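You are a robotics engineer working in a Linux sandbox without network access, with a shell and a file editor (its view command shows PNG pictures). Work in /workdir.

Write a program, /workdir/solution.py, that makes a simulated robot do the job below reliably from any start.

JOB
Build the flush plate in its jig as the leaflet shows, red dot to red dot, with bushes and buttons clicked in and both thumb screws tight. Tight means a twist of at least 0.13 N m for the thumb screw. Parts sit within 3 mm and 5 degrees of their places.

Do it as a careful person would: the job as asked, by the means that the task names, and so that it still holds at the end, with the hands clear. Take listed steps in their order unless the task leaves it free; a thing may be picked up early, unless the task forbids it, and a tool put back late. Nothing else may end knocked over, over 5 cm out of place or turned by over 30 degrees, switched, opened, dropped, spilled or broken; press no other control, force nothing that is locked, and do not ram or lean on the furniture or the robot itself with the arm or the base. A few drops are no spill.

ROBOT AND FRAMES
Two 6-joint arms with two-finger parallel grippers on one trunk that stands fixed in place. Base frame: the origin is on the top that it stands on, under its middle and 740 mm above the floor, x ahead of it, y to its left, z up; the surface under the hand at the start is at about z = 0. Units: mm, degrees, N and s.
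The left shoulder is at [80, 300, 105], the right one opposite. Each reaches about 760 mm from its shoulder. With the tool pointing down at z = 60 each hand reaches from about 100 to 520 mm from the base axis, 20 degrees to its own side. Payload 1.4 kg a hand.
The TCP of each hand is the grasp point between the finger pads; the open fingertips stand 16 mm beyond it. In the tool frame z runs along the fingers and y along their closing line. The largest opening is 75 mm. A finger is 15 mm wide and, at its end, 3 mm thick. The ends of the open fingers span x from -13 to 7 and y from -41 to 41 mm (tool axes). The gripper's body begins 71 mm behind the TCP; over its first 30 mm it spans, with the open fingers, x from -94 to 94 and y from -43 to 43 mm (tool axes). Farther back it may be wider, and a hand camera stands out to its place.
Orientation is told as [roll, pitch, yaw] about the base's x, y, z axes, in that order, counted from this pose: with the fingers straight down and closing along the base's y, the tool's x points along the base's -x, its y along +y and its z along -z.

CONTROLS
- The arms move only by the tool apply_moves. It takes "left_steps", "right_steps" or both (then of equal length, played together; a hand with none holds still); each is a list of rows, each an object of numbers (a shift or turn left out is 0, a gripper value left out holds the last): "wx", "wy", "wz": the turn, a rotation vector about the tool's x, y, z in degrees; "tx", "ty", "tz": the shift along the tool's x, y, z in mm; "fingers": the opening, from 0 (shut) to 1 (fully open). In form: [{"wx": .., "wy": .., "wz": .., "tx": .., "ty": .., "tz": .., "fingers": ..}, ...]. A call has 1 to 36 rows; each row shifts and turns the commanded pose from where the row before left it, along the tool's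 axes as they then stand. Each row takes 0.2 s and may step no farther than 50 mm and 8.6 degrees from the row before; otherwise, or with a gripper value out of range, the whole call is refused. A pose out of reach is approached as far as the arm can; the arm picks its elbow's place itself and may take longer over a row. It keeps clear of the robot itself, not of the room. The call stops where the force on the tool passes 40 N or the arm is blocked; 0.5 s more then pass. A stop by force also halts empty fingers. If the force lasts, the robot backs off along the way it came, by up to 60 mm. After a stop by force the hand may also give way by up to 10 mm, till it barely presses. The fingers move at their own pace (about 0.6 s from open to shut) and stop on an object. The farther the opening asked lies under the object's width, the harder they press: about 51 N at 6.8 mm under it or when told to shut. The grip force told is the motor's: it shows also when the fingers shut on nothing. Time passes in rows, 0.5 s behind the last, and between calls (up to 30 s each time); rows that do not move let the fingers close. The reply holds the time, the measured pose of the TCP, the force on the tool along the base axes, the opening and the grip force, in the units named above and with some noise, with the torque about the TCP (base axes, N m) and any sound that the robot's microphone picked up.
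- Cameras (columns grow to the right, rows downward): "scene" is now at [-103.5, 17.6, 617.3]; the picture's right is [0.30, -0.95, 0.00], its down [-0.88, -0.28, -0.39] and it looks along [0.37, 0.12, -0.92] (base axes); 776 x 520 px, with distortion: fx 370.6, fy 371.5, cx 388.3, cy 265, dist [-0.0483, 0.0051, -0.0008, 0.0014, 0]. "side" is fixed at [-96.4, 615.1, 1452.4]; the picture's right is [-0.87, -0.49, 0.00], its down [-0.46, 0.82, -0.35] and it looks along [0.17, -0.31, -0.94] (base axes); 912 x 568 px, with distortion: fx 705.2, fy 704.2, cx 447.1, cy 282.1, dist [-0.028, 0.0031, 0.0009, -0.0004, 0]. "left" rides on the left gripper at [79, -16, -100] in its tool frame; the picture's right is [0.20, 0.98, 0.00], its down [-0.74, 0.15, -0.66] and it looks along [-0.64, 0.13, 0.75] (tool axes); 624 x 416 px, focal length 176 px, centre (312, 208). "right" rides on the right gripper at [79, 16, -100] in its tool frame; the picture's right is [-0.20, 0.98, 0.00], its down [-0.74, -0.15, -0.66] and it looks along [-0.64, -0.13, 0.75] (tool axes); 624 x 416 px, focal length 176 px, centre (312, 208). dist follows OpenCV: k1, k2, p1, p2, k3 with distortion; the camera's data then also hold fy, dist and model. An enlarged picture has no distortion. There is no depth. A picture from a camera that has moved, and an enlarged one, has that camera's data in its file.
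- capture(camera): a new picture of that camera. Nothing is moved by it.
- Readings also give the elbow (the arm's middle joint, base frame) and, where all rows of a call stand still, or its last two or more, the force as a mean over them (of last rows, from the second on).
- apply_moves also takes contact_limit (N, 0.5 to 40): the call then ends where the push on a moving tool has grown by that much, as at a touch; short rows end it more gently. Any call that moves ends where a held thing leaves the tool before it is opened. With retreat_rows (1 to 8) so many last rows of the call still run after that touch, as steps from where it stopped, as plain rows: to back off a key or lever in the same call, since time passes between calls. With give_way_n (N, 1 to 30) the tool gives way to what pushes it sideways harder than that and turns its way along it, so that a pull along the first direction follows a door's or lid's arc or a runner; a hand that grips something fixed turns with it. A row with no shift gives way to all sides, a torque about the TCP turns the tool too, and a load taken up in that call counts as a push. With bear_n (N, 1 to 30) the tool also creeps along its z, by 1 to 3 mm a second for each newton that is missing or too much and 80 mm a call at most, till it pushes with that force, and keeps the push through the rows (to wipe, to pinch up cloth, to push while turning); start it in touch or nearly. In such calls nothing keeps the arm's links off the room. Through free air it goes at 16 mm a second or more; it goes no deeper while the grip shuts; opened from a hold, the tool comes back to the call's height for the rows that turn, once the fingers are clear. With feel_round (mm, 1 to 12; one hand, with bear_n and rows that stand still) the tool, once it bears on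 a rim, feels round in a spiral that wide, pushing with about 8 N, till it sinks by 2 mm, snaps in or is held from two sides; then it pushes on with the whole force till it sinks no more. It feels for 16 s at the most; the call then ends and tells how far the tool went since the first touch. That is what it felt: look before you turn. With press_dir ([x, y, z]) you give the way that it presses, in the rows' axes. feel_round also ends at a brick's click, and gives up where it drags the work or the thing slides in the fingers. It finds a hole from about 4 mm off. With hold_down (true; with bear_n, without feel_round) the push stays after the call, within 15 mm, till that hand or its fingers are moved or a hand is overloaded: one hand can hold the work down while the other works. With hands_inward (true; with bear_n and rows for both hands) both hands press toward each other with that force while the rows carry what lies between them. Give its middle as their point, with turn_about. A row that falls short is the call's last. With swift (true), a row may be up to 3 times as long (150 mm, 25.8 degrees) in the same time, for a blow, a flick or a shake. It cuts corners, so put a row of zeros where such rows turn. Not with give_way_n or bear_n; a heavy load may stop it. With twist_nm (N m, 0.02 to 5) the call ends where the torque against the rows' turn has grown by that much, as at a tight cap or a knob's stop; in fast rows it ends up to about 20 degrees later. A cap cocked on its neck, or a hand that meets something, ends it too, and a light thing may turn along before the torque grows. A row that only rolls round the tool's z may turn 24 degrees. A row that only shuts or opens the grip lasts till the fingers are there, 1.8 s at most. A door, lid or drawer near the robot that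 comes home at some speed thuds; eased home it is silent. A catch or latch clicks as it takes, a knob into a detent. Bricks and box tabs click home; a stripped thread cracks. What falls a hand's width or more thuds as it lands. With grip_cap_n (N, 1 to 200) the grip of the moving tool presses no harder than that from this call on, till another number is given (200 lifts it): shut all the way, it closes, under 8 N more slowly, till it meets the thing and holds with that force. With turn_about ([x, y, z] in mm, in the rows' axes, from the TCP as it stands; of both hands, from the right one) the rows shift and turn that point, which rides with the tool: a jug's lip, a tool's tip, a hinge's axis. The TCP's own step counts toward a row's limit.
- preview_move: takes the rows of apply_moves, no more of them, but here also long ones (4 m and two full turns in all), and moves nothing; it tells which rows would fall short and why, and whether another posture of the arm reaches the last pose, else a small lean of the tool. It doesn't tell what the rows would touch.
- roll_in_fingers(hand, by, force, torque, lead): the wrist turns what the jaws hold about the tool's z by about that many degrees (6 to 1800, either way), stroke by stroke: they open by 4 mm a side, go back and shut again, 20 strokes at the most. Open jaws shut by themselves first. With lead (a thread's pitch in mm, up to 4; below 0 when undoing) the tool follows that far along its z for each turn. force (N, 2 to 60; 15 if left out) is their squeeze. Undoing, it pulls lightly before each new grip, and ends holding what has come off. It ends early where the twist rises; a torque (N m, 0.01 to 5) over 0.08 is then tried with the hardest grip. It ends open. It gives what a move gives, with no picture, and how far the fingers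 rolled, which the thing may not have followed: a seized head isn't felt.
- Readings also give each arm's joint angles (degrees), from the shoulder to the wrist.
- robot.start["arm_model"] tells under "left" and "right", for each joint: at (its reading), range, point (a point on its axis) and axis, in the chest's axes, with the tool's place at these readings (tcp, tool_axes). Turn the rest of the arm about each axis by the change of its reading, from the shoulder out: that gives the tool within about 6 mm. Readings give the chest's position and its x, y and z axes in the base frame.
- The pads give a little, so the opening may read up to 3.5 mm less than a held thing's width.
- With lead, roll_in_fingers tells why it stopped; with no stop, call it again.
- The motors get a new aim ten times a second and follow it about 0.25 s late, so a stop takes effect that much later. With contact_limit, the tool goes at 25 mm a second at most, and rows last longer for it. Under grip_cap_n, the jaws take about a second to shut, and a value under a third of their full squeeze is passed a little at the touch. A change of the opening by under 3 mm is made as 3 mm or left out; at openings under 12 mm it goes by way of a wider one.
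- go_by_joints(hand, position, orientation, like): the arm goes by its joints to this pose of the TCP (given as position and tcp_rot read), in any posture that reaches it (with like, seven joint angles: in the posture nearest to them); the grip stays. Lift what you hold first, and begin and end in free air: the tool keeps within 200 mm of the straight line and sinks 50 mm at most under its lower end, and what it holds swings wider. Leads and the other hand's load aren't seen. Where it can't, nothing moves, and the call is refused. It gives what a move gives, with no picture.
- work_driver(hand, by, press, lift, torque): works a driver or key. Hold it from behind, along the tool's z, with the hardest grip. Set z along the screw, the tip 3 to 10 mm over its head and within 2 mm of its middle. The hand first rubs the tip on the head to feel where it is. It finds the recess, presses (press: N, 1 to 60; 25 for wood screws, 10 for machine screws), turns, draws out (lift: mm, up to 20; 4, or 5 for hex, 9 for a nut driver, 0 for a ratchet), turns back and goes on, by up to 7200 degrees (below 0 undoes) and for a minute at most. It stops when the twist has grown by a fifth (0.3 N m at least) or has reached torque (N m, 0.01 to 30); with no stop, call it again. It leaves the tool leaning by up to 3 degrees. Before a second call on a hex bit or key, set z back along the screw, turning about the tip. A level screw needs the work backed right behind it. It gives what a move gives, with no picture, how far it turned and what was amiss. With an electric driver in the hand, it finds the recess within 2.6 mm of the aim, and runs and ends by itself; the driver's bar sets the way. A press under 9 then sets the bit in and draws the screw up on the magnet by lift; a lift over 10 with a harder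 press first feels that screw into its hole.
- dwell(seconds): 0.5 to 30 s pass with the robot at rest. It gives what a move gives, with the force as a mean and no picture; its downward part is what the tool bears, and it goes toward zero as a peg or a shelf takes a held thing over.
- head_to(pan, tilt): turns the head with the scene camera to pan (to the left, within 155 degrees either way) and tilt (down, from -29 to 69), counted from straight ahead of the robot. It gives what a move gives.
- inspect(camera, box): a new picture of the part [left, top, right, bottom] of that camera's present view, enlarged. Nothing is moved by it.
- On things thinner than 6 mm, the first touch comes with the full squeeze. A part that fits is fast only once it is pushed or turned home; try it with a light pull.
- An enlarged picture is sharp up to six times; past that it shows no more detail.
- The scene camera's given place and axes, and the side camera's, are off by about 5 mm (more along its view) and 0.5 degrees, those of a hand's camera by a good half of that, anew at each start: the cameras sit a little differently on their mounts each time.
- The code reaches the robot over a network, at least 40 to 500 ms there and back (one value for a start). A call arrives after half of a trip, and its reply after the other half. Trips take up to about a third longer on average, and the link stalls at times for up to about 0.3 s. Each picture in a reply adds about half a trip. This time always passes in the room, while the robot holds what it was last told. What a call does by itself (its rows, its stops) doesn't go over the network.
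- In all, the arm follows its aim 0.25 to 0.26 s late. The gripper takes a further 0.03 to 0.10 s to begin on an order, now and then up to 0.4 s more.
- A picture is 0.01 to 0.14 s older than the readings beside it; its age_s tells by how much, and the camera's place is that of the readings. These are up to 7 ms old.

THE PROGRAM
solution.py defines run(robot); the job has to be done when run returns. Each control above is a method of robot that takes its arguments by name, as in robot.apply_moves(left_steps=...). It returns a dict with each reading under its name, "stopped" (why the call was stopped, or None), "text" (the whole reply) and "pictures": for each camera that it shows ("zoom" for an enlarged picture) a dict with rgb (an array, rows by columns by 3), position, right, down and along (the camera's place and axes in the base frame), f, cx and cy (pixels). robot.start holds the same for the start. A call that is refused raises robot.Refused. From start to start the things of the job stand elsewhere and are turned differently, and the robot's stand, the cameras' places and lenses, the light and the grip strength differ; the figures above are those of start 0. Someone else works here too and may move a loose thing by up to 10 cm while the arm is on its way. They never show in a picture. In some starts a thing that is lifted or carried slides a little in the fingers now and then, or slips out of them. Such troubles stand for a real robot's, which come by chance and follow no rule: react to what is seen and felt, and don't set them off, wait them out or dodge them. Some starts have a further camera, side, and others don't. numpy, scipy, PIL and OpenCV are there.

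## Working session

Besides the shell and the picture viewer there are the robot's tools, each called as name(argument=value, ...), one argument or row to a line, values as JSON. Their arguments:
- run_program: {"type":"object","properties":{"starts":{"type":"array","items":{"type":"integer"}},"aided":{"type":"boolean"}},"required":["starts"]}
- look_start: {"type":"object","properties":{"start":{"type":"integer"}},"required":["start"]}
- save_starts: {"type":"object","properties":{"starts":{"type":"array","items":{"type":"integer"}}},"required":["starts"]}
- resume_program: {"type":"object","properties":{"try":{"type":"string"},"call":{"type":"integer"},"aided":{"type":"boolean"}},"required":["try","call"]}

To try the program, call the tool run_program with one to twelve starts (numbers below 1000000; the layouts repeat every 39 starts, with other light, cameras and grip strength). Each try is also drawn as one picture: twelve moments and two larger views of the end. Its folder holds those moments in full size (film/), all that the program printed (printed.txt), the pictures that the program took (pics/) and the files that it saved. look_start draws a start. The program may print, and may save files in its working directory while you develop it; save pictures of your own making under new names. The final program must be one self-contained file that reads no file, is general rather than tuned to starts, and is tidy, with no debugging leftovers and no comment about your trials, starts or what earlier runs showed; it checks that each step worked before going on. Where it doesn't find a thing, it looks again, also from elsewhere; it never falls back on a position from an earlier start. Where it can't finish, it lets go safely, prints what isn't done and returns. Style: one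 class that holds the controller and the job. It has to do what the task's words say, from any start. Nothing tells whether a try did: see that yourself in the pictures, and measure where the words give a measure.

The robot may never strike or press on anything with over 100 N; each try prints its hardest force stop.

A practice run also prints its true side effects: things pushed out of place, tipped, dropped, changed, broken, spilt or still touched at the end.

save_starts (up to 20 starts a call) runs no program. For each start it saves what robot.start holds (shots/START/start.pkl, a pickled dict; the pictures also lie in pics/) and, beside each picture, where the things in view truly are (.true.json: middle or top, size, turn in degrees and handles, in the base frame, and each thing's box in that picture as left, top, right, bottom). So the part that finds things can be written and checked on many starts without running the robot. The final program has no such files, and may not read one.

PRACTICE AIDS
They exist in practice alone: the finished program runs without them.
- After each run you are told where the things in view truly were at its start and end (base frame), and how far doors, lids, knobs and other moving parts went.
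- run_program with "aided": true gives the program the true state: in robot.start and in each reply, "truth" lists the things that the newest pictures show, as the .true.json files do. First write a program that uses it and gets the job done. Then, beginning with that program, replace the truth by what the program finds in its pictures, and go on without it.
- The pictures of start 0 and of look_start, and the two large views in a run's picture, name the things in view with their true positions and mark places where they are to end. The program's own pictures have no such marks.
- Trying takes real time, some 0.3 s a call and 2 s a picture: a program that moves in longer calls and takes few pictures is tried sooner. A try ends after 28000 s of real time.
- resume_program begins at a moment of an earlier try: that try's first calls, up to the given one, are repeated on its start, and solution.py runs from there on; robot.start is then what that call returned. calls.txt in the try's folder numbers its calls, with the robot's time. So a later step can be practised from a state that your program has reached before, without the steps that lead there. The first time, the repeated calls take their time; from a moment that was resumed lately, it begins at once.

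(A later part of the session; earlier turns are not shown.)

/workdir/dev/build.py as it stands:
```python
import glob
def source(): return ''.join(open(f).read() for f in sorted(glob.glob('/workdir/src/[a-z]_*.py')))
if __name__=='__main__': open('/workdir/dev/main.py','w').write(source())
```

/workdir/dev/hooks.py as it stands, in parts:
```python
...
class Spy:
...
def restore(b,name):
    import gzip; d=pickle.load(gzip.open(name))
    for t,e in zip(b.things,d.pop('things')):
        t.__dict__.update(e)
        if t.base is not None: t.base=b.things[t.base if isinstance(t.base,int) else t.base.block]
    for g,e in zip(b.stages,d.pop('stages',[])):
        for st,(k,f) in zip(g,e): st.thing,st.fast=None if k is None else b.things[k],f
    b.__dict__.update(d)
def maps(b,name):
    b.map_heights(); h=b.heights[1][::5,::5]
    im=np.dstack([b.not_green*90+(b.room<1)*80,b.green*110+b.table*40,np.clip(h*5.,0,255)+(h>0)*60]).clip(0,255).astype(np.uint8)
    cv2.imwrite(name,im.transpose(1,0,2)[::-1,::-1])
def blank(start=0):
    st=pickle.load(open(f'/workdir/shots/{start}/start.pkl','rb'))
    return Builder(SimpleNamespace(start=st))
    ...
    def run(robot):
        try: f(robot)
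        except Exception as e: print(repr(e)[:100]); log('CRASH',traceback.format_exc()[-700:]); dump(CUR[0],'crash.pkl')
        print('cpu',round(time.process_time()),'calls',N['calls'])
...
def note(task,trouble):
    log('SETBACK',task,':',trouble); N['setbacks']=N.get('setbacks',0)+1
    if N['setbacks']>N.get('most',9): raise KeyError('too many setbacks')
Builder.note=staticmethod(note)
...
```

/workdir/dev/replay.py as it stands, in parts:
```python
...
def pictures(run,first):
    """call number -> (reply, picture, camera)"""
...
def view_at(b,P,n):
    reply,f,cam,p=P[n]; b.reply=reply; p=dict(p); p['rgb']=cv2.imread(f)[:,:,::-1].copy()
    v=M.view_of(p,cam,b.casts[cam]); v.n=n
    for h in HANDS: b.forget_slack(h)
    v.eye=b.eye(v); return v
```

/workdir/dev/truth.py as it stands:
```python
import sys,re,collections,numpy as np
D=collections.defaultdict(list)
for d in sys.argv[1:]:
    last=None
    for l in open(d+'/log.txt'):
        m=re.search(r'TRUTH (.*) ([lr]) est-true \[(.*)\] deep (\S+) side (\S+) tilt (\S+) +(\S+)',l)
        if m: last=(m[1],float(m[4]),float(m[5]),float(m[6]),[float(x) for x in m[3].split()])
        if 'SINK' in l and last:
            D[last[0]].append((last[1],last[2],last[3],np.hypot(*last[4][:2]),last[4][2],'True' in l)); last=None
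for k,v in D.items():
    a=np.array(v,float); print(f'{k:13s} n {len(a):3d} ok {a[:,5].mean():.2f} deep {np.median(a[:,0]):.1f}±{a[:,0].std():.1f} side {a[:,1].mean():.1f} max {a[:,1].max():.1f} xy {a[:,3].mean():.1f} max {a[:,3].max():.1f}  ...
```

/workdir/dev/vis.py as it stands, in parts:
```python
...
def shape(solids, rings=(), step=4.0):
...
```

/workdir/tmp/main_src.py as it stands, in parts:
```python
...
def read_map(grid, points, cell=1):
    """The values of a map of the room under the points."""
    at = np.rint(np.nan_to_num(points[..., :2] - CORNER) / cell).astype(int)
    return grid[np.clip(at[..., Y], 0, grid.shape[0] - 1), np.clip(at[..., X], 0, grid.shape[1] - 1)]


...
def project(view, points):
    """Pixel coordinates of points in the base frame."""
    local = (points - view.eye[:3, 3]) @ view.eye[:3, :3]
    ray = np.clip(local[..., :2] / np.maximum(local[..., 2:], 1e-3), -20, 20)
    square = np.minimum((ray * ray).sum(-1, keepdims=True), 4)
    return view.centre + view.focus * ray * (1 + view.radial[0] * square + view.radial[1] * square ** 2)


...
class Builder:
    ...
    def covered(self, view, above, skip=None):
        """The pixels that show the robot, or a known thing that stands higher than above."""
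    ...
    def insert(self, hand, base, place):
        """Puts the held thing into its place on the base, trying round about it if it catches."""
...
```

```bash
cd /workdir; for s in 118 120 123 132 143; do echo == $s; grep -E "SETBACK|SHOVE|CRASH|PREVIEW|DONE survey" runs/040_start$s/log.txt | cut -c1-200; done; python3 dev/truth.py runs/040_*
```

```text
== 118
[  45   84.6] DONE survey lost []
[ 256  344.5] SETBACK put in a rocker : the rocker cannot be put in as it is held
[ 558  729.0] SHOVE screw [ 273.1 -236.1   11. ] tilt 90.1 yaw -176.5 left cost 1.2 q [-70.  51.  58.  44.  12.  22.] tilt 30 [ 267.2 -210.    19. ] -> [ 267.2 -235.    19. ]
[ 570  752.5] SHOVED [ 273.9 -236.6   11.2] tilt 90.3 yaw -176.8
== 120
[ 121  156.8] DONE survey lost ['bush', 'small button']
[ 416  460.3] SETBACK put in a bush : no bush is found
[ 663  717.5] SETBACK put in a bush : no bush is found
== 123
[  61  113.8] DONE survey lost []
[ 154  260.7] SETBACK put in a frame : the frame does not go into its place
[ 528  790.6] SETBACK put in a rocker : the rocker does not go into its place
[ 653  973.2] SETBACK put in a rocker : the rocker does not go into its place
[ 775 1149.4] SETBACK put in a rocker : the rocker does not go into its place
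[ 998 1447.0] SHOVE screw [372.2 327.6  11.2] tilt 89.8 yaw -58.8 left cost 1.0 q [ 12.   9. 119.  41. -17. -55.] tilt 20 [368.9 350.4  19.1] -> [369.2 323.4  19.1]
[1012 1472.8] SHOVED [374.8 318.7  10.9] tilt 90.2 yaw -51.4
[1025 1496.5] SHOVE screw [373.8 318.6  11.1] tilt 90.2 yaw -51.3 left cost 0.9 q [ 25.  11. 123.  44. -20.  95.] tilt 20 [371.6 339.2  18.7] -> [371.9 313.2  18.7]
[1039 1522.5] SHOVED [362.5 306.5  11.2] tilt 90.4 yaw -81.8
[1039 1522.5] SETBACK put in a screw : the screw cannot be got hold of
[1093 1609.3] SHOVE screw [ 413.1 -395.5   10.9] tilt 90.5 yaw -16.0 right cost 0.5 q [-11.  23. 100.  48.   4.  26.] tilt 10 [ 411.3 -376.5   18.7] -> [ 411.6 -404.5   18.7]
[1108 1632.7] SHOVED [ 412.2 -413.4   11.2] tilt 89.9 yaw -33.1
[1117 1642.4] SHOVE screw [ 412.9 -413.9   11.2] tilt 90.1 yaw -33.1 right cost 1.1 q [-13.   8. 124.  20.  -8. -14.] tilt 30 [ 404.4 -395.1   19.1] -> [ 409.1 -419.7   19. ]
[1130 1663.8] SHOVED [ 416.7 -434.8   11.1] tilt 90.2 yaw -41.6
== 132
[  28   46.0] DONE survey lost []
[ 395  503.3] SETBACK put in a plate : stopped in row 5 (left hand): the held thing left the tool; the commanded pose is now the measured one
[ 718 1120.5] SHOVE small button [409.4  67.5  -0.2] tilt 0.4 yaw 90.0 left cost 2.9 q [-20.  28.  94.  55. -30. -84.] tilt 30 [411.2 122.   19. ] -> [409.3  -3.   19.1]
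[ 731 1143.7] SHOVED [406.9 -54.   -0.3] tilt 0.5 yaw 87.4
== 143
[  76   90.7] DONE survey lost []
[ 133  145.0] SHOVE bush [ 611.1 -724.6    8.1] tilt 0.6 yaw -1.5 right cost 12.0 q [-40.  70.  37.  18.   0. -52.] tilt 55 [ 620.9 -720.2   16.8] -> [ 517.2 -704.3   16.8]
[ 147  165.9] SHOVED [ 615.  -726.3    8. ] tilt 1.2 yaw 4.6
[ 147  165.9] SHOVE bush [ 615.  -726.3    8. ] tilt 1.2 yaw 4.6 right cost 12.5 q [-36.  68.  42.  24.  16. 104.] tilt 48 [ 627.9 -709.6   15.2] -> [ 547.5 -758.4   15.3]
[ 160  186.9] SHOVED [ 614.4 -726.8    8. ] tilt 0.8 yaw -3.1
[ 160  186.9] SHOVE bush [ 614.4 -726.8    8. ] tilt 0.8 yaw -3.1 right cost 12.5 q [-36.  68.  42.  24.  16. 105.] tilt 48 [ 627.3 -710.2   15.2] -> [ 547.8 -758.5   15.3]
[ 174  205.1] SHOVED [ 615.3 -725.1    8. ] tilt 0.8 yaw -1.4
[ 174  205.1] SHOVE bush [ 615.3 -725.1    8. ] tilt 0.8 yaw -1.4 right cost 12.8 q [-36.  67.  44.  23.  15. 104.] tilt 48 [ 626.9 -706.5   15.2] -> [ 592.3 -731.9   15.2]
[ 188  223.1] SHOVED [ 616.  -724.3    8. ] tilt 0.7 yaw -4.0
[ 188  223.1] SHOVE bush [ 616.  -724.3    8. ] tilt 0.7 yaw -4.0 right cost 12.4 q [-36.  68.  42.  24.  15. 104.] tilt 48 [ 628.9 -707.6   15.2] -> [ 540.  -761.7   15.3]
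[ 199  239.8] SHOVED [ 616.8 -724.4    8. ] tilt 0.8 yaw -2.5
[ 199  239.8] SHOVE bush [ 616.8 -724.4    8. ] tilt 0.8 yaw -2.5 right cost 12.5 q [-36.  68.  41.  24.  15. 104.] tilt 48 [ 629.6 -707.7   15.2] -> [ 541.6 -761.2   15.3]
[ 212  256.8] SHOVED [ 616.5 -724.7    8. ] tilt 0.8 yaw -2.3
[ 212  256.8] SHOVE bush [ 616.5 -724.7    8. ] tilt 0.8 yaw -2.3 right cost 12.8 q [-36.  68.  41.  24.  15. 104.] tilt 48 [ 629.4 -708.    15.2] -> [ 541.4 -761.5   15.3]
[ 225  275.0] SHOVED [ 616.7 -724.1    8.1] tilt 0.8 yaw -1.3
[ 225  275.0] SHOVE bush [ 616.7 -724.1    8.1] tilt 0.8 yaw -1.3 right cost 12.5 q [-36.  68.  41.  24.  15. 104.] tilt 48 [ 629.6 -707.5   15.2] -> [ 541.6 -761.    15.3]
[ 239  292.4] SHOVED [ 617.2 -723.4    8. ] tilt 0.8 yaw -2.0
[ 239  292.4] SHOVE bush [ 617.2 -723.4    8. ] tilt 0.8 yaw -2.0 right cost 12.8 q [-36.  66.  45.  22.  15. 104.] tilt 48 [ 627.3 -702.9   15.2] -> [ 595.  -731.3   15.2]
[ 253  310.0] SHOVED [ 617.  -723.4    8.1] tilt 0.7 yaw -5.1
[ 253  310.0] SHOVE bush [ 617.  -723.4    8.1] tilt 0.7 yaw -5.1 right cost 12.5 q [-36.  68.  42.  24.  15. 104.] tilt 48 [ 629.9 -706.7   15.2] -> [ 541.  -760.8   15.3]
[ 267  327.9] SHOVED [ 617.7 -723.9    8. ] tilt 0.8 yaw -0.8
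[ 267  327.9] SHOVE bush [ 617.7 -723.9    8. ] tilt 0.8 yaw -0.8 right cost 12.8 q [-36.  67.  43.  24.  15. 104.] tilt 48 [ 629.3 -705.2   15.2] -> [ 586.6 -736.6   15.2]
[ 281  345.9] SHOVED [ 617.1 -724.1    8. ] tilt 0.6 yaw -2.6
[ 281  345.9] SHOVE bush [ 617.1 -724.1    8. ] tilt 0.6 yaw -2.6 right cost 12.7 q [-36.  68.  41.  24.  15. 104.] tilt 48 [ 630.  -707.4   15.2] -> [ 542.  -761.    15.3]
[ 293  362.2] SHOVED [ 616.5 -725.5    8.1] tilt 0.8 yaw -2.9
[ 293  362.2] SETBACK put in a bush : the bush cannot be got hold of
[ 297  366.1] SHOVE bush [ 616.5 -725.5    8.1] tilt 0.8 yaw -2.9 right cost 13.1 q [-39.  72.  34.  20.   0. -52.] tilt 55 [ 625.5 -719.4   16.8] -> [ 510.7 -712.    16.8]
[ 307  385.7] SHOVED [ 618.  -723.9    8.1] tilt 1.0 yaw 11.1
[ 307  385.7] SHOVE bush [ 618.  -723.9    8.1] tilt 1.0 yaw 11.1 right cost 12.9 q [-36.  69.  41.  25.  15. 104.] tilt 48 [ 630.9 -707.1   15.2] -> [ 542.9 -760.7   15.3]
[ 321  409.0] SHOVED [ 618.6 -721.8    8. ] tilt 0.8 yaw 0.1
[ 321  409.0] SHOVE bush [ 618.6 -721.8    8. ] tilt 0.8 yaw 0.1 right cost 12.8 q [-36.  68.  41.  24.  15. 104.] tilt 48 [ 631.4 -705.1   15.2] -> [ 543.5 -758.7   15.3]
[ 335  427.8] SHOVED [ 618.  -722.4    8. ] tilt 0.8 yaw -1.6
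[ 335  427.8] SHOVE bush [ 618.  -722.4    8. ] tilt 0.8 yaw -1.6 right cost 12.7 q [-36.  68.  42.  24.  15. 104.] tilt 48 [ 630.8 -705.7   15.2] -> [ 542.  -759.9   15.3]
[ 348  444.8] SHOVED [ 617.5 -722.6    8. ] tilt 0.8 yaw -0.4
[ 348  444.8] SHOVE bush [ 617.5 -722.6    8. ] tilt 0.8 yaw -0.4 right cost 12.6 q [-36.  68.  42.  24.  15. 104.] tilt 48 [ 630.4 -705.9   15.2] -> [ 541.6 -760.    15.3]
[ 361  462.8] SHOVED [ 617.6 -723.1    8. ] tilt 0.8 yaw -2.3
[ 361  462.8] SHOVE bush [ 617.6 -723.1    8. ] tilt 0.8 yaw -2.3 right cost 12.7 q [-36.  68.  41.  24.  15. 104.] tilt 48 [ 630.5 -706.4   15.2] -> [ 542.5 -760.    15.3]
[ 372  478.8] SHOVED [ 618.1 -722.6    8. ] tilt 0.9 yaw -3.2
[ 372  478.8] SHOVE bush [ 618.1 -722.6    8. ] tilt 0.9 yaw -3.2 right cost 12.6 q [-36.  68.  41.  24.  15. 104.] tilt 48 [ 630.9 -705.9   15.2] -> [ 542.2 -760.    15.3]
[ 386  496.6] SHOVED [ 618.7 -722.4    8. ] tilt 0.8 yaw -2.3
[ 386  496.6] SHOVE bush [ 618.7 -722.4    8. ] tilt 0.8 yaw -2.3 right cost 12.7 q [-36.  68.  41.  25.  15. 104.] tilt 48 [ 631.5 -705.7   15.2] -> [ 543.6 -759.3   15.3]
[ 399  518.0] SHOVED [ 602.  -746.6    8. ] tilt 1.0 yaw 4.7
[ 399  518.0] SHOVE bush [ 602.  -746.6    8. ] tilt 1.0 yaw 4.7 right cost 13.0 q [-33.  67.  51.   1.  -5.  76.] tilt 61 [ 619.3 -735.8   14.1] -> [ 586.5 -739.5   14.1]
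[ 413  537.1] SHOVED [ 601.3 -748.     8. ] tilt 0.2 yaw -9.2
[ 413  537.1] SHOVE bush [ 601.3 -748.     8. ] tilt 0.2 yaw -9.2 right cost 12.7 q [-44.  71.  45.   4.   7. -74.] tilt 61 [ 616.8 -749.5   14.1] -> [ 585.6 -739.    14.1]
[ 427  559.3] SHOVED [ 603.2 -747.3    8. ] tilt 0.9 yaw -1.9
[ 427  559.3] SHOVE bush [ 603.2 -747.3    8. ] tilt 0.9 yaw -1.9 right cost 13.1 q [-33.  68.  50.   1.  -5.  76.] tilt 61 [ 620.5 -736.5   14.1] -> [ 587.7 -740.2   14.1]
[ 440  580.7] SHOVED [ 603.7 -747.2    8. ] tilt 0.3 yaw -4.2
[ 440  580.7] SHOVE bush [ 603.7 -747.2    8. ] tilt 0.3 yaw -4.2 right cost 13.2 q [-42.  68.  52.  -0.  -3. -92.] tilt 60 [ 619.7 -749.4   13.2] -> [ 589.5 -736.2   13.2]
[ 453  603.5] SETBACK put in a bush : something holds the right hand back
[ 455  605.8] SETBACK put in a bush : the right arm falls short
[ 459  609.1] SHOVE bush [ 603.2 -747.6    8. ] tilt 1.0 yaw -3.5 right cost 13.1 q [-35.  64.  59.  -4.   5.  93.] tilt 60 [ 618.5 -733.9   13.1] -> [ 586.8 -743.2   13.2]
[ 473  631.3] SHOVED [ 602.1 -747.2    8. ] tilt 1.0 yaw -2.3
[ 473  631.3] SHOVE bush [ 602.1 -747.2    8. ] tilt 1.0 yaw -2.3 right cost 12.9 q [-35.  65.  48.  19.   4.  94.] tilt 48 [ 603.5 -726.1   15.2] -> [ 589.7 -746.9   15.2]
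[ 482  645.7] SETBACK put in a bush : something holds the right hand back
[ 486  649.9] SHOVE bush [ 601.7 -747.7    8. ] tilt 0.9 yaw -3.1 right cost 13.0 q [-33.  67.  53.   0.  -5.  76.] tilt 61 [ 617.6 -734.7   14.1] -> [ 586.3 -741.1   14.1]
[ 497  665.8] SHOVED [ 601.5 -747.7    8. ] tilt 0.6 yaw -5.0
[ 497  665.8] SHOVE bush [ 601.5 -747.7    8. ] tilt 0.6 yaw -5.0 right cost 12.9 q [-35.  64.  60.  -4.   5.  93.] tilt 60 [ 616.8 -734.    13.1] -> [ 585.1 -743.3   13.2]
[ 510  686.1] SHOVED [ 585.5 -760.3    8. ] tilt 0.1 yaw -7.1
[ 510  686.1] SHOVE bush [ 585.5 -760.3    8. ] tilt 0.1 yaw -7.1 right cost 11.3 q [-41.  70.  37.  19. -11. -60.] tilt 55 [ 595.3 -758.1   16.8] -> [ 500.  -716.4   16.8]
[ 519  703.8] SETBACK put in a bush : something holds the right hand back
[ 523  707.3] SHOVE bush [ 585.8 -760.7    8. ] tilt 0.7 yaw -7.5 right cost 11.4 q [ -43.   72.   35.   24.   -6. -109.] tilt 49 [ 600.2 -769.3   15.9] -> [ 527.5 -711.2   16. ]
[ 527  711.9] SHOVED None
[ 536  724.2] SHOVE bush [ 578.7 -759.7    8.1] tilt 0.7 yaw 10.7 right cost 10.4 q [ -43.   69.   41.   21.   -6. -109.] tilt 49 [ 593.2 -768.3   15.9] -> [ 520.5 -710.2   15.9]
[ 540  729.1] SHOVED [ 584.7 -761.2    8. ] tilt 0.7 yaw 3.7
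[ 540  729.1] SHOVE bush [ 584.7 -761.2    8. ] tilt 0.7 yaw 3.7 right cost 11.1 q [ -43.   72.   36.   23.   -6. -109.] tilt 49 [ 599.1 -769.7   15.9] -> [ 518.7 -705.4   15.9]
[ 554  748.3] SHOVED [ 583.4 -762.1    8. ] tilt 0.9 yaw -0.2
[ 554  748.3] SHOVE bush [ 583.4 -762.1    8. ] tilt 0.9 yaw -0.2 right cost 11.1 q [-41.  71.  36.  19. -10. -60.] tilt 55 [ 594.1 -760.4   16.8] -> [ 479.6 -710.2   16.8]
[ 566  765.9] SHOVED [ 584.3 -761.4    8. ] tilt 0.9 yaw 4.1
[ 566  765.9] SHOVE bush [ 584.3 -761.4    8. ] tilt 0.9 yaw 4.1 right cost 11.1 q [ -43.   72.   37.   23.   -6. -109.] tilt 49 [ 597.9 -769.4   15.9] -> [ 526.1 -711.9   15.9]
[ 581  784.9] SHOVED [ 584.6 -761.7    8. ] tilt 0.7 yaw 1.9
[ 581  784.9] SHOVE bush [ 584.6 -761.7    8. ] tilt 0.7 yaw 1.9 right cost 11.3 q [ -43.   72.   36.   24.   -6. -109.] tilt 49 [ 599.  -770.3   15.9] -> [ 517.8 -705.3   15.9]
[ 584  788.2] SHOVED None
[ 593  800.0] SHOVE bush [ 578.6 -760.2    8. ] tilt 0.8 yaw -4.5 right cost 11.1 q [ -42.   69.   40.   25.  -14. -103.] tilt 48 [ 587.1 -764.2   15.2] -> [ 525.6 -705.6   15.2]
[ 597  805.2] SHOVED None
[ 606  817.3] SHOVE bush [ 578.5 -759.8    8. ] tilt 0.9 yaw -3.9 right cost 10.3 q [-42.  67.  43.  16. -10. -60.] tilt 55 [ 588.3 -757.7   16.8] -> [ 473.8 -707.5   16.8]
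[ 610  821.5] SHOVED [ 585.4 -759.     8. ] tilt 0.8 yaw 15.7
[ 610  821.5] SHOVE bush [ 585.4 -759.     8. ] tilt 0.8 yaw 15.7 right cost 10.7 q [ -43.   71.   38.   22.   -6. -109.] tilt 49 [ 599.1 -766.9   15.9] -> [ 527.3 -709.4   15.9]
[ 622  838.4] SHOVED [ 584.7 -760.7    8. ] tilt 0.7 yaw 3.0
[ 622  838.4] SHOVE bush [ 584.7 -760.7    8. ] tilt 0.7 yaw 3.0 right cost 11.2 q [-41.  71.  36.  19. -11. -60.] tilt 55 [ 595.4 -758.9   16.8] -> [ 499.2 -716.8   16.8]
[ 633  855.2] SHOVED [ 584.1 -761.5    8. ] tilt 0.7 yaw 4.8
[ 633  855.2] SHOVE bush [ 584.1 -761.5    8. ] tilt 0.7 yaw 4.8 right cost 11.0 q [-41.  71.  36.  19. -11. -60.] tilt 55 [ 594.7 -759.7   16.8] -> [ 480.3 -709.6   16.8]
[ 647  872.6] SHOVED [ 584.4 -761.5    8. ] tilt 0.8 yaw 4.0
[ 647  872.6] SHOVE bush [ 584.4 -761.5    8. ] tilt 0.8 yaw 4.0 right cost 10.9 q [-41.  70.  37.  19. -11. -60.] tilt 55 [ 594.2 -759.3   16.8] -> [ 479.7 -709.1   16.8]
[ 660  888.8] SHOVED [ 584.3 -761.4    8. ] tilt 0.9 yaw -4.2
[ 660  888.8] SETBACK put in a bush : the bush cannot be got hold of
[ 664  892.7] SHOVE bush [ 584.3 -761.4    8. ] tilt 0.9 yaw -4.2 right cost 11.0 q [ -43.   72.   36.   23.   -6. -109.] tilt 49 [ 598.7 -770.    15.9] -> [ 526.1 -711.9   15.9]
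[ 667  896.2] SHOVED None
[ 676  908.0] SHOVE bush [ 577.9 -759.6    8. ] tilt 0.7 yaw 8.6 right cost 10.0 q [-42.  67.  43.  16. -10. -60.] tilt 55 [ 587.7 -757.5   16.8] -> [ 474.1 -707.7   16.7]
[ 680  912.3] SHOVED [ 583.8 -759.6    8. ] tilt 0.9 yaw 1.9
[ 680  912.3] SHOVE bush [ 583.8 -759.6    8. ] tilt 0.9 yaw 1.9 right cost 10.9 q [ -43.   71.   38.   23.   -6. -109.] tilt 49 [ 598.3 -768.2   16. ] -> [ 524.9 -709.5   15.9]
[ 683  916.8] SHOVED None
[ 692  928.5] SHOVE bush [ 577.8 -759.8    8. ] tilt 0.7 yaw -4.3 right cost 10.2 q [-42.  67.  43.  16. -10. -60.] tilt 55 [ 587.5 -757.7   16.8] -> [ 474.  -707.8   16.7]
[ 705  946.7] SHOVED [ 581.6 -763.4    8. ] tilt 0.8 yaw 5.0
[ 705  946.7] SHOVE bush [ 581.6 -763.4    8. ] tilt 0.8 yaw 5.0 right cost 11.3 q [ -43.   72.   37.   23.   -6. -108.] tilt 49 [ 596.1 -772.    16. ] -> [ 522.7 -713.3   15.8]
[ 717  964.8] SHOVED [ 582.2 -762.7    8. ] tilt 0.7 yaw 1.1
[ 717  964.8] SHOVE bush [ 582.2 -762.7    8. ] tilt 0.7 yaw 1.1 right cost 11.2 q [ -43.   72.   37.   23.   -6. -109.] tilt 49 [ 596.6 -771.3   16. ] -> [ 524.  -713.2   15.8]
[ 730  981.9] SHOVED [ 581.7 -762.6    8. ] tilt 0.7 yaw 0.9
[ 730  981.9] SHOVE bush [ 581.7 -762.6    8. ] tilt 0.7 yaw 0.9 right cost 10.8 q [ -43.   71.   37.   23.   -6. -109.] tilt 49 [ 596.1 -771.2   16. ] -> [ 523.5 -713.1   15.8]
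[ 739  994.5] SETBACK put in a bush : something holds the right hand back
[ 743  998.0] SHOVE bush [ 581.9 -762.7    8. ] tilt 0.8 yaw 0.5 right cost 10.9 q [ -43.   72.   37.   23.   -6. -109.] tilt 49 [ 596.4 -771.3   16. ] -> [ 523.8 -713.2   15.8]
[ 757 1014.6] SHOVED [ 582.1 -762.2    8. ] tilt 0.6 yaw 3.8
[ 757 1014.6] SHOVE bush [ 582.1 -762.2    8. ] tilt 0.6 yaw 3.8 right cost 10.8 q [-41.  70.  37.  19. -10. -60.] tilt 55 [ 592.8 -760.5   16.8] -> [ 478.3 -710.3   16.7]
[ 769 1031.8] SHOVED [ 582.5 -763.3    8. ] tilt 0.7 yaw 4.7
[ 769 1031.8] SHOVE bush [ 582.5 -763.3    8. ] tilt 0.7 yaw 4.7 right cost 11.2 q [ -43.   72.   36.   23.   -6. -109.] tilt 49 [ 597.  -771.9   16. ] -> [ 524.4 -713.7   15.8]
[ 780 1049.0] SHOVED [ 582.9 -762.9    8. ] tilt 0.6 yaw 0.4
[ 780 1049.0] SHOVE bush [ 582.9 -762.9    8. ] tilt 0.6 yaw 0.4 right cost 10.9 q [-41.  71.  36.  19. -10. -60.] tilt 55 [ 593.6 -761.1   16.8] -> [ 479.1 -710.9   16.7]
[ 791 1065.8] SHOVED [ 583.8 -761.9    8. ] tilt 0.6 yaw 9.7
[ 791 1065.8] SHOVE bush [ 583.8 -761.9    8. ] tilt 0.6 yaw 9.7 right cost 11.1 q [ -43.   72.   36.   23.   -6. -109.] tilt 49 [ 598.3 -770.4   16. ] -> [ 525.7 -712.3   15.8]
[ 795 1070.1] SHOVED None
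[ 804 1082.5] SHOVE bush [ 578.2 -760.     8. ] tilt 0.9 yaw -3.2 right cost 10.3 q [-42.  68.  42.  16. -10. -60.] tilt 55 [ 588.9 -758.3   16.8] -> [ 474.4 -708.    16.7]
[ 818 1101.9] SHOVED [ 583.1 -762.1    8. ] tilt 0.9 yaw 4.2
[ 818 1101.9] SHOVE bush [ 583.1 -762.1    8. ] tilt 0.9 yaw 4.2 right cost 10.9 q [ -43.   71.   38.   23.   -6. -109.] tilt 49 [ 596.8 -770.1   16. ] -> [ 524.9 -712.6   15.8]
[ 835 1130.9] SHOVED [ 520.  -706.4    8. ] tilt 0.9 yaw 0.0
[ 874 1179.5]   PREVIEW right hand would fall short: row 1 (row 1: the arm would meet the robot's body; short by 25.0 mm and 5.0 degrees; no cle
[1220 1551.8] SETBACK put in a screw : no grasp takes the screw to its place
[1477 2063.1] SHOVE small button [ 491.5 -648.7   -0.2] tilt 0.2 yaw 46.9 right cost 2.9 q [-37.  57.  49.  47. -15. -75.] tilt 31 [ 532.6 -661.4   19.1] -> [ 429.2 -615.8   19. ]
[1487 2083.5] SHOVED [ 495.5 -648.5   -0.2] tilt 0.7 yaw 46.8
[1487 2083.5] SHOVE small button [ 495.5 -648.5   -0.2] tilt 0.7 yaw 46.8 right cost 3.4 q [-31.  53.  57.  33. -18. -23.] tilt 40 [ 547.7 -633.9   18.5] -> [ 452.2 -644.2   18.5]
[1500 2106.4] SHOVED [ 422.5 -668.4   -0.2] tilt 0.5 yaw 36.9
[1500 2106.4] SHOVE small button [ 422.5 -668.4   -0.2] tilt 0.5 yaw 36.9 right cost 2.5 q [-50.  53.  52.  55.  13.  61.] tilt 23 [ 407.9 -720.6   19.3] -> [ 427.2 -596.1   19.4]
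[1513 2125.9] SHOVED [ 423.1 -670.9   -0.2] tilt 0.3 yaw 37.4
[1513 2125.9] SHOVE small button [ 423.1 -670.9   -0.2] tilt 0.3 yaw 37.4 right cost 2.3 q [-44.  52.  56.  43.  -8. -14.] tilt 30 [ 453.3 -697.5   19. ] -> [ 415.1 -660.8   19. ]
[1527 2150.7] SHOVED [ 396.1 -642.3   -0.2] tilt 0.6 yaw 37.6
bush          n  54 ok 0.35 deep -1.4±1.3 side 1.6 max 5.8 xy 2.2 max 6.9 z 0.2 tilt 1.4 max 2
blue rod      n   7 ok 1.00 deep -0.3±1.0 side 1.1 max 2.0 xy 1.4 max 2.1 z -0.4 tilt 2.1 max 7
green rod     n   6 ok 1.00 deep 0.2±0.8 side 1.6 max 3.9 xy 1.7 max 3.8 z -0.5 tilt 1.0 max 2
rocker        n  48 ok 0.23 deep -2.2±1.5 side 1.1 max 4.3 xy 1.8 max 3.4 z 1.6 tilt 2.9 max 8
spring        n  29 ok 0.69 deep -0.6±1.6 side 0.7 max 1.2 xy 1.1 max 4.8 z 0.0 tilt 3.3 max 10
plate         n   5 ok 1.00 deep 0.0±3.3 side 1.0 max 1.7 xy 1.7 max 5.6 z -0.9 tilt 0.4 max 1
screw         n  12 ok 0.83 deep -0.5±1.5 side 1.0 max 1.8 xy 1.8 max 3.0 z 0.2 tilt 0.3 max 1
large button  n   5 ok 1.00 deep 0.6±0.7 side 0.6 max 1.2 xy 0.8 max 1.2 z -0.3 tilt 0.8 max 1
small button  n   5 ok 1.00 deep 0.3±0.3 side 1.2 max 1.9 xy 1.3 max 1.9 z 0.1 tilt 0.6 max 1
```

```bash
cd /workdir && for s in 119 126 136 139 141 150 154; do echo == $s; grep -E "SETBACK|SHOVE|CRASH|PREVIEW|DONE survey" runs/040_start$s/log.txt | cut -c1-170 | head -16; done
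```

```text
== 119
[ 112  120.4] DONE survey lost ['bush']
[ 157  171.3] SETBACK put in a bush : the bush or its place is not seen
[ 434  485.1] SETBACK put in a bush : no bush is found
[ 663  737.9] SETBACK put in a bush : no bush is found
[ 897 1003.8] SETBACK put in a bush : no bush is found
[1133 1266.0] SETBACK put in a bush : no bush is found
[1358 1510.6] SETBACK put in a bush : no bush is found
[1592 1754.3] SETBACK put in a bush : no bush is found
[1814 1995.7] SETBACK put in a bush : no bush is found
[2049 2242.3] SETBACK put in a bush : no bush is found
[2199 2410.1] SHOVE bush [ 154.6 -332.9    8.3] tilt 0.6 yaw -3.3 right cost 3.9 q [ 24.   6. 139.  72.  -3.  77.] tilt 37 [ 159.8 -310.1   17.4] -> [ 173.7 -414.2   17.5
[2199 2410.1] SETBACK put in a bush : the arm cannot get there
[2199 2410.1] CRASH meError: the arm cannot get there
== 126
[  86  134.1] DONE survey lost []
[ 201  287.4] SETBACK put in a bush : the right arm falls short
[ 260  352.3] SETBACK put in a blue rod : the fingers have not got hold of the blue rod
[ 298  401.6] SETBACK put in a blue rod : the blue rod or its place is not seen
[ 371  499.7] SETBACK put in a green rod : something holds the left hand back
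[ 388  516.0] SETBACK put in a green rod : something holds the left hand back
[ 392  519.2] SHOVE green rod [ 42.5 -65.2   7.4] tilt 80.4 yaw 78.6 left cost 2.5 q [-90.  23. 101.  46. -12.  -0.] tilt 16 [ 26.6 -57.9  18.9] -> [  95.7 -104.    19.1]
[ 404  545.0] SHOVED [ 100.8 -125.1    7.4] tilt 80.1 yaw -5.0
[ 514  704.3] SETBACK put in a rocker : the right arm falls short
[ 519  708.9] SETBACK put in a rocker : the right arm falls short
[ 524  713.4] SETBACK put in a rocker : the right arm falls short
[ 528  716.5] SHOVE rocker [   9.1 -173.     4.4] tilt 0.2 yaw 99.2 right cost 2.3 q [139.  21. 128.  71.  -7.   8.] tilt 40 [  -3.4 -209.4   17.6] -> [   4.1 -160.    17
[ 529  724.6] SETBACK put in a rocker : the right arm falls short
[ 533  727.9] SHOVE rocker [   9.1 -173.     4.4] tilt 0.2 yaw 99.2 right cost 2.4 q [129.  21. 128.  71.  -4.   4.] tilt 40 [   4.  -209.8   17.6] -> [   3.3 -174.8   17
[ 537  737.7] SHOVED [ -22.1 -161.5    4.4] tilt 1.7 yaw 98.9
[ 537  737.7] SHOVE rocker [ -22.1 -161.5    4.4] tilt 1.7 yaw 98.9 right cost 1.2 q [111. -16. 143.  53.  -0. -21.] tilt 0 [  -4.1 -176.5   17.8] -> [ -27.9 -166.1   17.
== 136
[  45   96.0] DONE survey lost []
[ 130  206.5] SHOVE bush [135.8 279.8   8.3] tilt 0.2 yaw -4.4 right cost 9.0 q [ 74.  46.  74.  27.  18. -64.] tilt 36 [130.1 254.3  16.8] -> [140.6 277.   16.8]
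[ 151  260.1] SHOVED [137.8 292.2   8.1] tilt 0.3 yaw 9.4
[ 183  308.8] SHOVE bush [137.4 293.6   8.2] tilt 0.7 yaw 0.6 right cost 7.3 q [ 72.  63.  48.  28.  34. -31.] tilt 51 [144.9 310.6  16.7] -> [134.  179.   16.7]
[ 197  343.0] SHOVED [137.9 292.5   8.1] tilt 0.8 yaw -1.4
[ 215  371.8] SHOVE bush [137.6 293.3   8.2] tilt 0.4 yaw 0.6 right cost 7.4 q [ 72.  63.  48.  28.  34. -31.] tilt 51 [145.2 310.3  16.7] -> [134.1 177.7  16.6]
[ 230  414.0] SHOVED [121.9 273.6   8. ] tilt 0.3 yaw -3.1
[ 230  414.0] SHOVE bush [121.9 273.6   8. ] tilt 0.3 yaw -3.1 right cost 9.8 q [ 78.  35. 103.  -6.   9. -82.] tilt 48 [109.2 247.5  15.2] -> [132.2 275.2  15.2]
[ 244  448.9] SHOVED [128.6 290.2   8.1] tilt 0.6 yaw -2.7
[ 244  448.9] SHOVE bush [128.6 290.2   8.1] tilt 0.6 yaw -2.7 right cost 9.6 q [ 75.  40.  93.   0.  15. -63.] tilt 49 [121.8 262.2  16.1] -> [136.5 294.   16.2]
[ 260  486.7] SHOVED [123.2 309.6   8.2] tilt 0.8 yaw -2.1
[ 260  486.7] SETBACK put in a bush : no grasp takes the bush to its place
[ 265  505.3] SETBACK put in a bush : no grasp takes the bush to its place
[ 270  524.0] SETBACK put in a bush : no grasp takes the bush to its place
[ 275  542.1] SETBACK put in a bush : no grasp takes the bush to its place
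[ 280  560.3] SETBACK put in a bush : no grasp takes the bush to its place
== 139
[  28   48.1] DONE survey lost []
[  53   89.1] SETBACK put in a frame : the frame or its place is not seen
[  80  122.7] SETBACK put in a frame : the frame or its place is not seen
[ 105  153.2] SETBACK put in a frame : the frame or its place is not seen
[ 130  183.7] SETBACK put in a frame : the frame or its place is not seen
[ 156  215.5] SETBACK put in a frame : the frame or its place is not seen
[ 181  247.1] SETBACK put in a frame : the frame or its place is not seen
[ 206  277.9] SETBACK put in a frame : the frame or its place is not seen
[ 233  310.5] SETBACK put in a frame : the frame or its place is not seen
[ 256  341.8] SETBACK put in a frame : stopped in row 21 (left hand): the held thing left the tool; the commanded pose is now the measured one
[ 357  624.4] SETBACK put in a frame : no frame is found
[ 357  624.4] CRASH )
== 141
[  47   87.5] DONE survey lost []
[ 161  202.3] SHOVE blue rod [127.4 280.4   6.8] tilt 81.6 yaw -96.3 left cost 10.3 q [-48.   5. 139.  69.  17.  50.] tilt 37 [121.6 253.3  17.4] -> [129.5 277.   17.5]
[ 164  219.3] SHOVED None
[ 173  231.4] SHOVE blue rod [127.2 280.5   6.9] tilt 81.6 yaw -96.3 left cost 10.2 q [-48.   5. 139.  69.  17.  50.] tilt 37 [121.4 253.4  17.4] -> [129.3 277.1  17.5]
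[ 176  247.4] SHOVED None
[ 185  259.6] SHOVE blue rod [127.1 280.6   6.8] tilt 81.7 yaw -96.3 left cost 10.2 q [-48.   5. 139.  69.  17.  50.] tilt 37 [121.4 253.4  17.4] -> [129.3 277.2  17.5]
[ 189  281.9] SETBACK put in a blue rod : the arm cannot get there
[ 191  283.6] SETBACK put in a blue rod : the arm cannot get there
[ 192  284.4] SETBACK put in a blue rod : the arm cannot get there
[ 193  285.2] SETBACK put in a blue rod : the arm cannot get there
[ 194  286.0] SETBACK put in a blue rod : the arm cannot get there
[ 195  286.8] SETBACK put in a blue rod : the arm cannot get there
[ 196  287.6] SETBACK put in a blue rod : the arm cannot get there
[ 197  288.4] SETBACK put in a blue rod : the arm cannot get there
[ 198  289.2] SETBACK put in a blue rod : the arm cannot get there
[ 199  290.0] SETBACK put in a blue rod : the arm cannot get there
== 150
[  47   92.2] DONE survey lost []
[ 192  296.9] SETBACK put in a bush : the bush does not go into its place
[ 286  435.4] SETBACK put in a bush : the bush does not go into its place
[ 386  563.8] SETBACK put in a green rod : the green rod does not sit in the fingers as it should
[ 390  566.9] SETBACK put in a green rod : there is no place to lay the green rod down
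[ 394  570.2] SETBACK put in a green rod : there is no place to lay the green rod down
[ 398  573.5] SETBACK put in a green rod : there is no place to lay the green rod down
[ 402  577.4] SETBACK put in a green rod : there is no place to lay the green rod down
[ 406  581.3] SETBACK put in a green rod : there is no place to lay the green rod down
[ 410  585.1] SETBACK put in a green rod : there is no place to lay the green rod down
[ 414  589.0] SETBACK put in a green rod : there is no place to lay the green rod down
[ 414  589.0] CRASH o place to lay the green rod down
== 154
[  99  165.0] SETBACK find the things : the right arm finds no place to look from
[ 207  339.6] DONE survey lost ['bush']
[ 494  780.8] SETBACK put in a bush : no bush is found
[ 728 1148.7] SETBACK put in a bush : no bush is found
[ 955 1514.3] SETBACK put in a bush : no bush is found
[1180 1870.4] SETBACK put in a bush : no bush is found
[1427 2247.1] SETBACK put in a bush : no bush is found
[1643 2588.4] SETBACK put in a bush : no bush is found
[1870 2941.4] SETBACK put in a bush : no bush is found
[2080 3265.0] SETBACK put in a bush : no bush is found
[2312 3635.7] SETBACK put in a bush : no bush is found
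[2312 3635.7] CRASH ")
```

```bash
cd /workdir && for s in 120 154 119; do echo == $s; grep -E "recognise.*bush|PLAN bush" runs/040_start$s/log.txt | cut -c1-190 | head -14; done; sed -i "s/        def g(\*\*kw):/        def g(**kw):\n            if N['calls']>N.get('limit',1400): raise KeyError('too many calls')/; s/N.get('most',9)/N.get('most',6)/" dev/hooks.py
```

```text
== 120
[  15   25.9] recognise 15 [ 106. -122.] bush -> bush [ 103.2 -120.6    8. ] tilt 0.3 yaw -0.9 bush:0.96(0.94,1) bush:0.78(0.93,-1) bush:0.59(0.84,0)
[  16   25.9] recognise 16 [ 424. -132.] bush -> screw [ 420.7 -132.5   11.1] tilt 90.3 yaw 106.4 screw:0.71(0.71,0) screw:0.68(0.68,0) screw:0.65(0.61,0)
[  17   25.9] recognise 17 [202. -54.] bush -> screw [197.7 -56.5  11.2] tilt 88.7 yaw 75.6 screw:0.72(0.69,0) screw:0.71(0.69,0) screw:0.68(0.61,0)
[  18   25.9] recognise 18 [ 420. -264.] bush -> None  
[  19   25.9] recognise 19 [ 432. -288.] bush -> None  
[  20   25.9] recognise 20 [ 330. -296.] bush -> None  spring:0.49(0.22,0) spring:0.48(0.22,0) spring:0.46(0.22,0)
[  21   25.9] recognise 21 [ 508. -174.] bush -> None  
[  22   25.9] recognise 22 [ 462. -166.] bush -> None  
[  30   39.6] recognise 30 [342. -54.] bush -> None  spring:0.60(0.42,1) bush:0.50(0.20,0) spring:0.46(0.22,0)
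[  31   39.6] recognise 31 [380. 344.] bush -> None  spring:0.49(0.22,0) spring:0.48(0.22,0) spring:0.46(0.22,0)
[  32   39.6] recognise 32 [224. -56.] bush -> None  spring:0.41(0.28,0) spring:0.41(0.28,0) spring:0.41(0.29,0)
[  33   39.6] recognise 33 [ 462. -158.] bush -> None  spring:0.38(0.25,0) spring:0.37(0.26,0) spring:0.36(0.26,0)
[  34   39.6] recognise 34 [386. 248.] bush -> None  screw:0.23(0.22,0) screw:0.22(0.21,0) screw:0.21(0.22,0)
[  35   39.6] recognise 35 [212. 186.] bush -> None  
== 154
[  17   30.7] recognise 17 [372. -30.] bush -> bush [367.1 -29.9   8. ] tilt 0.4 yaw 1.8 bush:0.93(0.95,1) bush:0.78(0.89,-1) bush:0.76(0.90,0)
[  18   30.7] recognise 18 [ 288. -160.] bush -> screw [ 281.2 -162.4   11.1] tilt 89.6 yaw 34.0 screw:0.65(0.65,0) screw:0.65(0.65,0) screw:0.63(0.61,0)
[  19   30.7] recognise 19 [ 356. -122.] bush -> screw [ 351.7 -119.4   11.2] tilt 91.2 yaw -174.9 screw:0.74(0.78,0) screw:0.72(0.75,0) bush:0.47(0.66,0)
[  20   30.7] recognise 20 [440. -16.] bush -> None  
[  21   30.7] recognise 21 [ 268. -116.] bush -> None  spring:0.50(0.21,0) spring:0.49(0.23,0) spring:0.47(0.21,0)
[  22   30.7] recognise 22 [334. 184.] bush -> None  spring:0.45(0.23,0) spring:0.38(0.23,0) bush:0.35(0.22,0)
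[  23   30.7] recognise 23 [334. 204.] bush -> None  spring:0.48(0.22,0) spring:0.45(0.23,0) spring:0.40(0.20,0)
[  24   30.7] recognise 24 [266. -46.] bush -> None  screw:0.30(0.21,0) screw:0.29(0.21,0) screw:0.28(0.21,0)
[  31   49.4] recognise 31 [336. 418.] bush -> None  spring:0.37(0.27,0) spring:0.36(0.30,0) spring:0.36(0.29,0)
[  32   49.4] recognise 32 [250. 136.] bush -> None  spring:0.50(0.23,0) spring:0.50(0.23,0) spring:0.49(0.25,1)
[  33   49.4] recognise 33 [440. -16.] bush -> None  spring:0.33(0.24,0) spring:0.32(0.24,0) spring:0.32(0.22,0)
[  36   57.4] recognise 36 [458.   2.] bush -> None  spring:0.35(0.23,0) spring:0.32(0.25,0) screw:0.31(0.32,0)
[  37   57.4] recognise 37 [140. 106.] bush -> None  spring:0.40(0.20,0) spring:0.39(0.22,1) spring:0.35(0.20,0)
[  38   57.4] recognise 38 [   6. -366.] bush -> None  screw:0.41(0.39,0) screw:0.40(0.37,0) screw:0.38(0.37,0)
== 119
[  16   25.4] recognise 16 [ 310. -568.] bush -> spring [ 309.7 -567.3   -0. ] tilt 0.7 yaw -9.4 spring:0.68(0.62,1) spring:0.62(0.59,0) spring:0.61(0.61,0)
[  17   25.4] recognise 17 [ 330. -546.] bush -> None  spring:0.53(0.31,1) spring:0.46(0.23,0) spring:0.46(0.24,0)
[  18   25.4] recognise 18 [ 386. -366.] bush -> None  
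[  24   33.9] recognise 24 [ 352. -502.] bush -> screw [ 349.4 -496.4   11.1] tilt 91.4 yaw 151.2 screw:0.69(0.65,0) screw:0.62(0.55,0) screw:0.62(0.53,0)
[  25   33.9] recognise 25 [ 384. -484.] bush -> None  spring:0.48(0.21,0) spring:0.44(0.21,0)
[  26   33.9] recognise 26 [ 172. -756.] bush -> None  
[  27   33.9] recognise 27 [ 160. -790.] bush -> None  
[  28   33.9] recognise 28 [ 180. -786.] bush -> None  
[  29   33.9] recognise 29 [ 152. -772.] bush -> None  
[  30   33.9] recognise 30 [ 156. -620.] bush -> None  
[  31   33.9] recognise 31 [ 152. -600.] bush -> None  
[  38   45.8] recognise 38 [ 152. -622.] bush -> screw [ 161.6 -619.2   11.2] tilt 98.5 yaw -167.3 screw:0.55(0.31,0) screw:0.49(0.32,0) bush:0.47(0.29,0)
[  39   45.8] recognise 39 [ 382. -486.] bush -> None  spring:0.47(0.22,0) spring:0.44(0.22,0)
[  40   45.8] recognise 40 [ 212. -172.] bush -> None  spring:0.41(0.24,0) spring:0.39(0.24,0) spring:0.38(0.24,0)
```

```bash
cd /workdir/tmp && cat > q3.py <<'E'
import sys; sys.path.insert(0,'/workdir/dev')
from off2 import *
from replay import *
ims=[]
for run,pt in(('040_start120',(524,54,9)),('040_start154',(449,145,9)),('040_start119',(138,-345,9))):
    s=int(run.split('start')[1]); b=blank(s%39); restore(b,sorted(glob.glob(f'/workdir/runs/{run}/c[0-9]*.pkl'),key=lambda f:int(f.split('/c')[-1][:-4]))[0])
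    pt=np.array(pt,float); print(run,'room',read_map(b.room,pt,CELL),'table',read_map(b.table,pt,CELL),'green',read_map(b.green,pt,CELL),'searched',read_map(b.searched,pt,CELL)); maps(b,'m.png'); m=cv2.imread('m.png')
    P=pictures(run,0); wide=[n for n in sorted(P) if P[n][2]=='scene' and P[n][3]['f']<400][:9]
    b.reply=P[wide[3]][0]
    row=[]
    for n in wide[3:9]:
        v=view_at(b,P,n); u=project(v,pt); cov=b.covered(v,np.inf); im=v.im.copy(); im[cov]=im[cov]//2+np.uint8([0,0,100])
        if (u>0).all() and (u<v.size).all():
            cv2.circle(im,tuple(u.astype(int)),14,(0,255,255),1); row.append(im)
    ims.append(np.hstack([cv2.resize(x,(600,402)) for x in (row[0],row[-1])]+[cv2.resize(m,(650,402),interpolation=0)]))
cv2.imwrite('/workdir/v/a.png',np.vstack(ims))
E
python3 q3.py
```

```text
040_start120 room 5.0 table 1 green True searched 12.0
040_start154 room 5.0 table 1 green True searched 21.628906
040_start119 room 420.0 table 1 green False searched 1.0Traceback (most recent call last):
  File "/workdir/tmp/q3.py", line 9, in <module>
    b.reply=P[wide[3]][0]
              ~~~~^^^
IndexError: list index out of range
```

View /workdir/v/a.png

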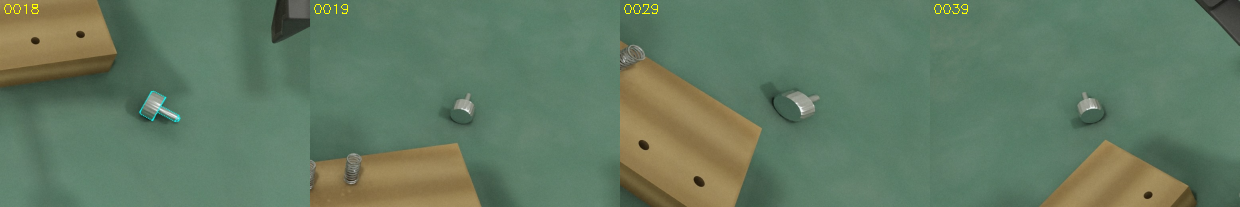

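```bash
cd /workdir/tmp && ls ../runs/040_start120/pics | wc -l; ls ../runs/040_start120/pics | head -8; cat > q3.py <<'E'
import sys; sys.path.insert(0,'/workdir/dev')
from off2 import *
ims=[]
for run,pt in(('040_start120',(524,54,9)),('040_start154',(449,145,9)),('040_start119',(138,-345,9))):
    s=int(run.split('start')[1]); b=blank(s%39); restore(b,sorted(glob.glob(f'/workdir/runs/{run}/c[0-9]*.pkl'),key=lambda f:int(f.split('/c')[-1][:-4]))[0])
    maps(b,'m.png'); m=cv2.imread('m.png'); m=cv2.resize(m,None,fx=2,fy=2,interpolation=0)
    cv2.circle(m,(int(m.shape[1]-(pt[1]+1300)/2.5),int(m.shape[0]-(pt[0]+500)/2.5)),9,(0,255,255),1); ims.append(m[60:-120,100:-100])
cv2.imwrite('/workdir/v/a.png',np.vstack(ims))
E
python3 q3.py
```

```text
1448
000_left.json
000_left.png
000_right.json
000_right.png
000_scene.json
000_scene.png
000_side.json
000_side.png
```

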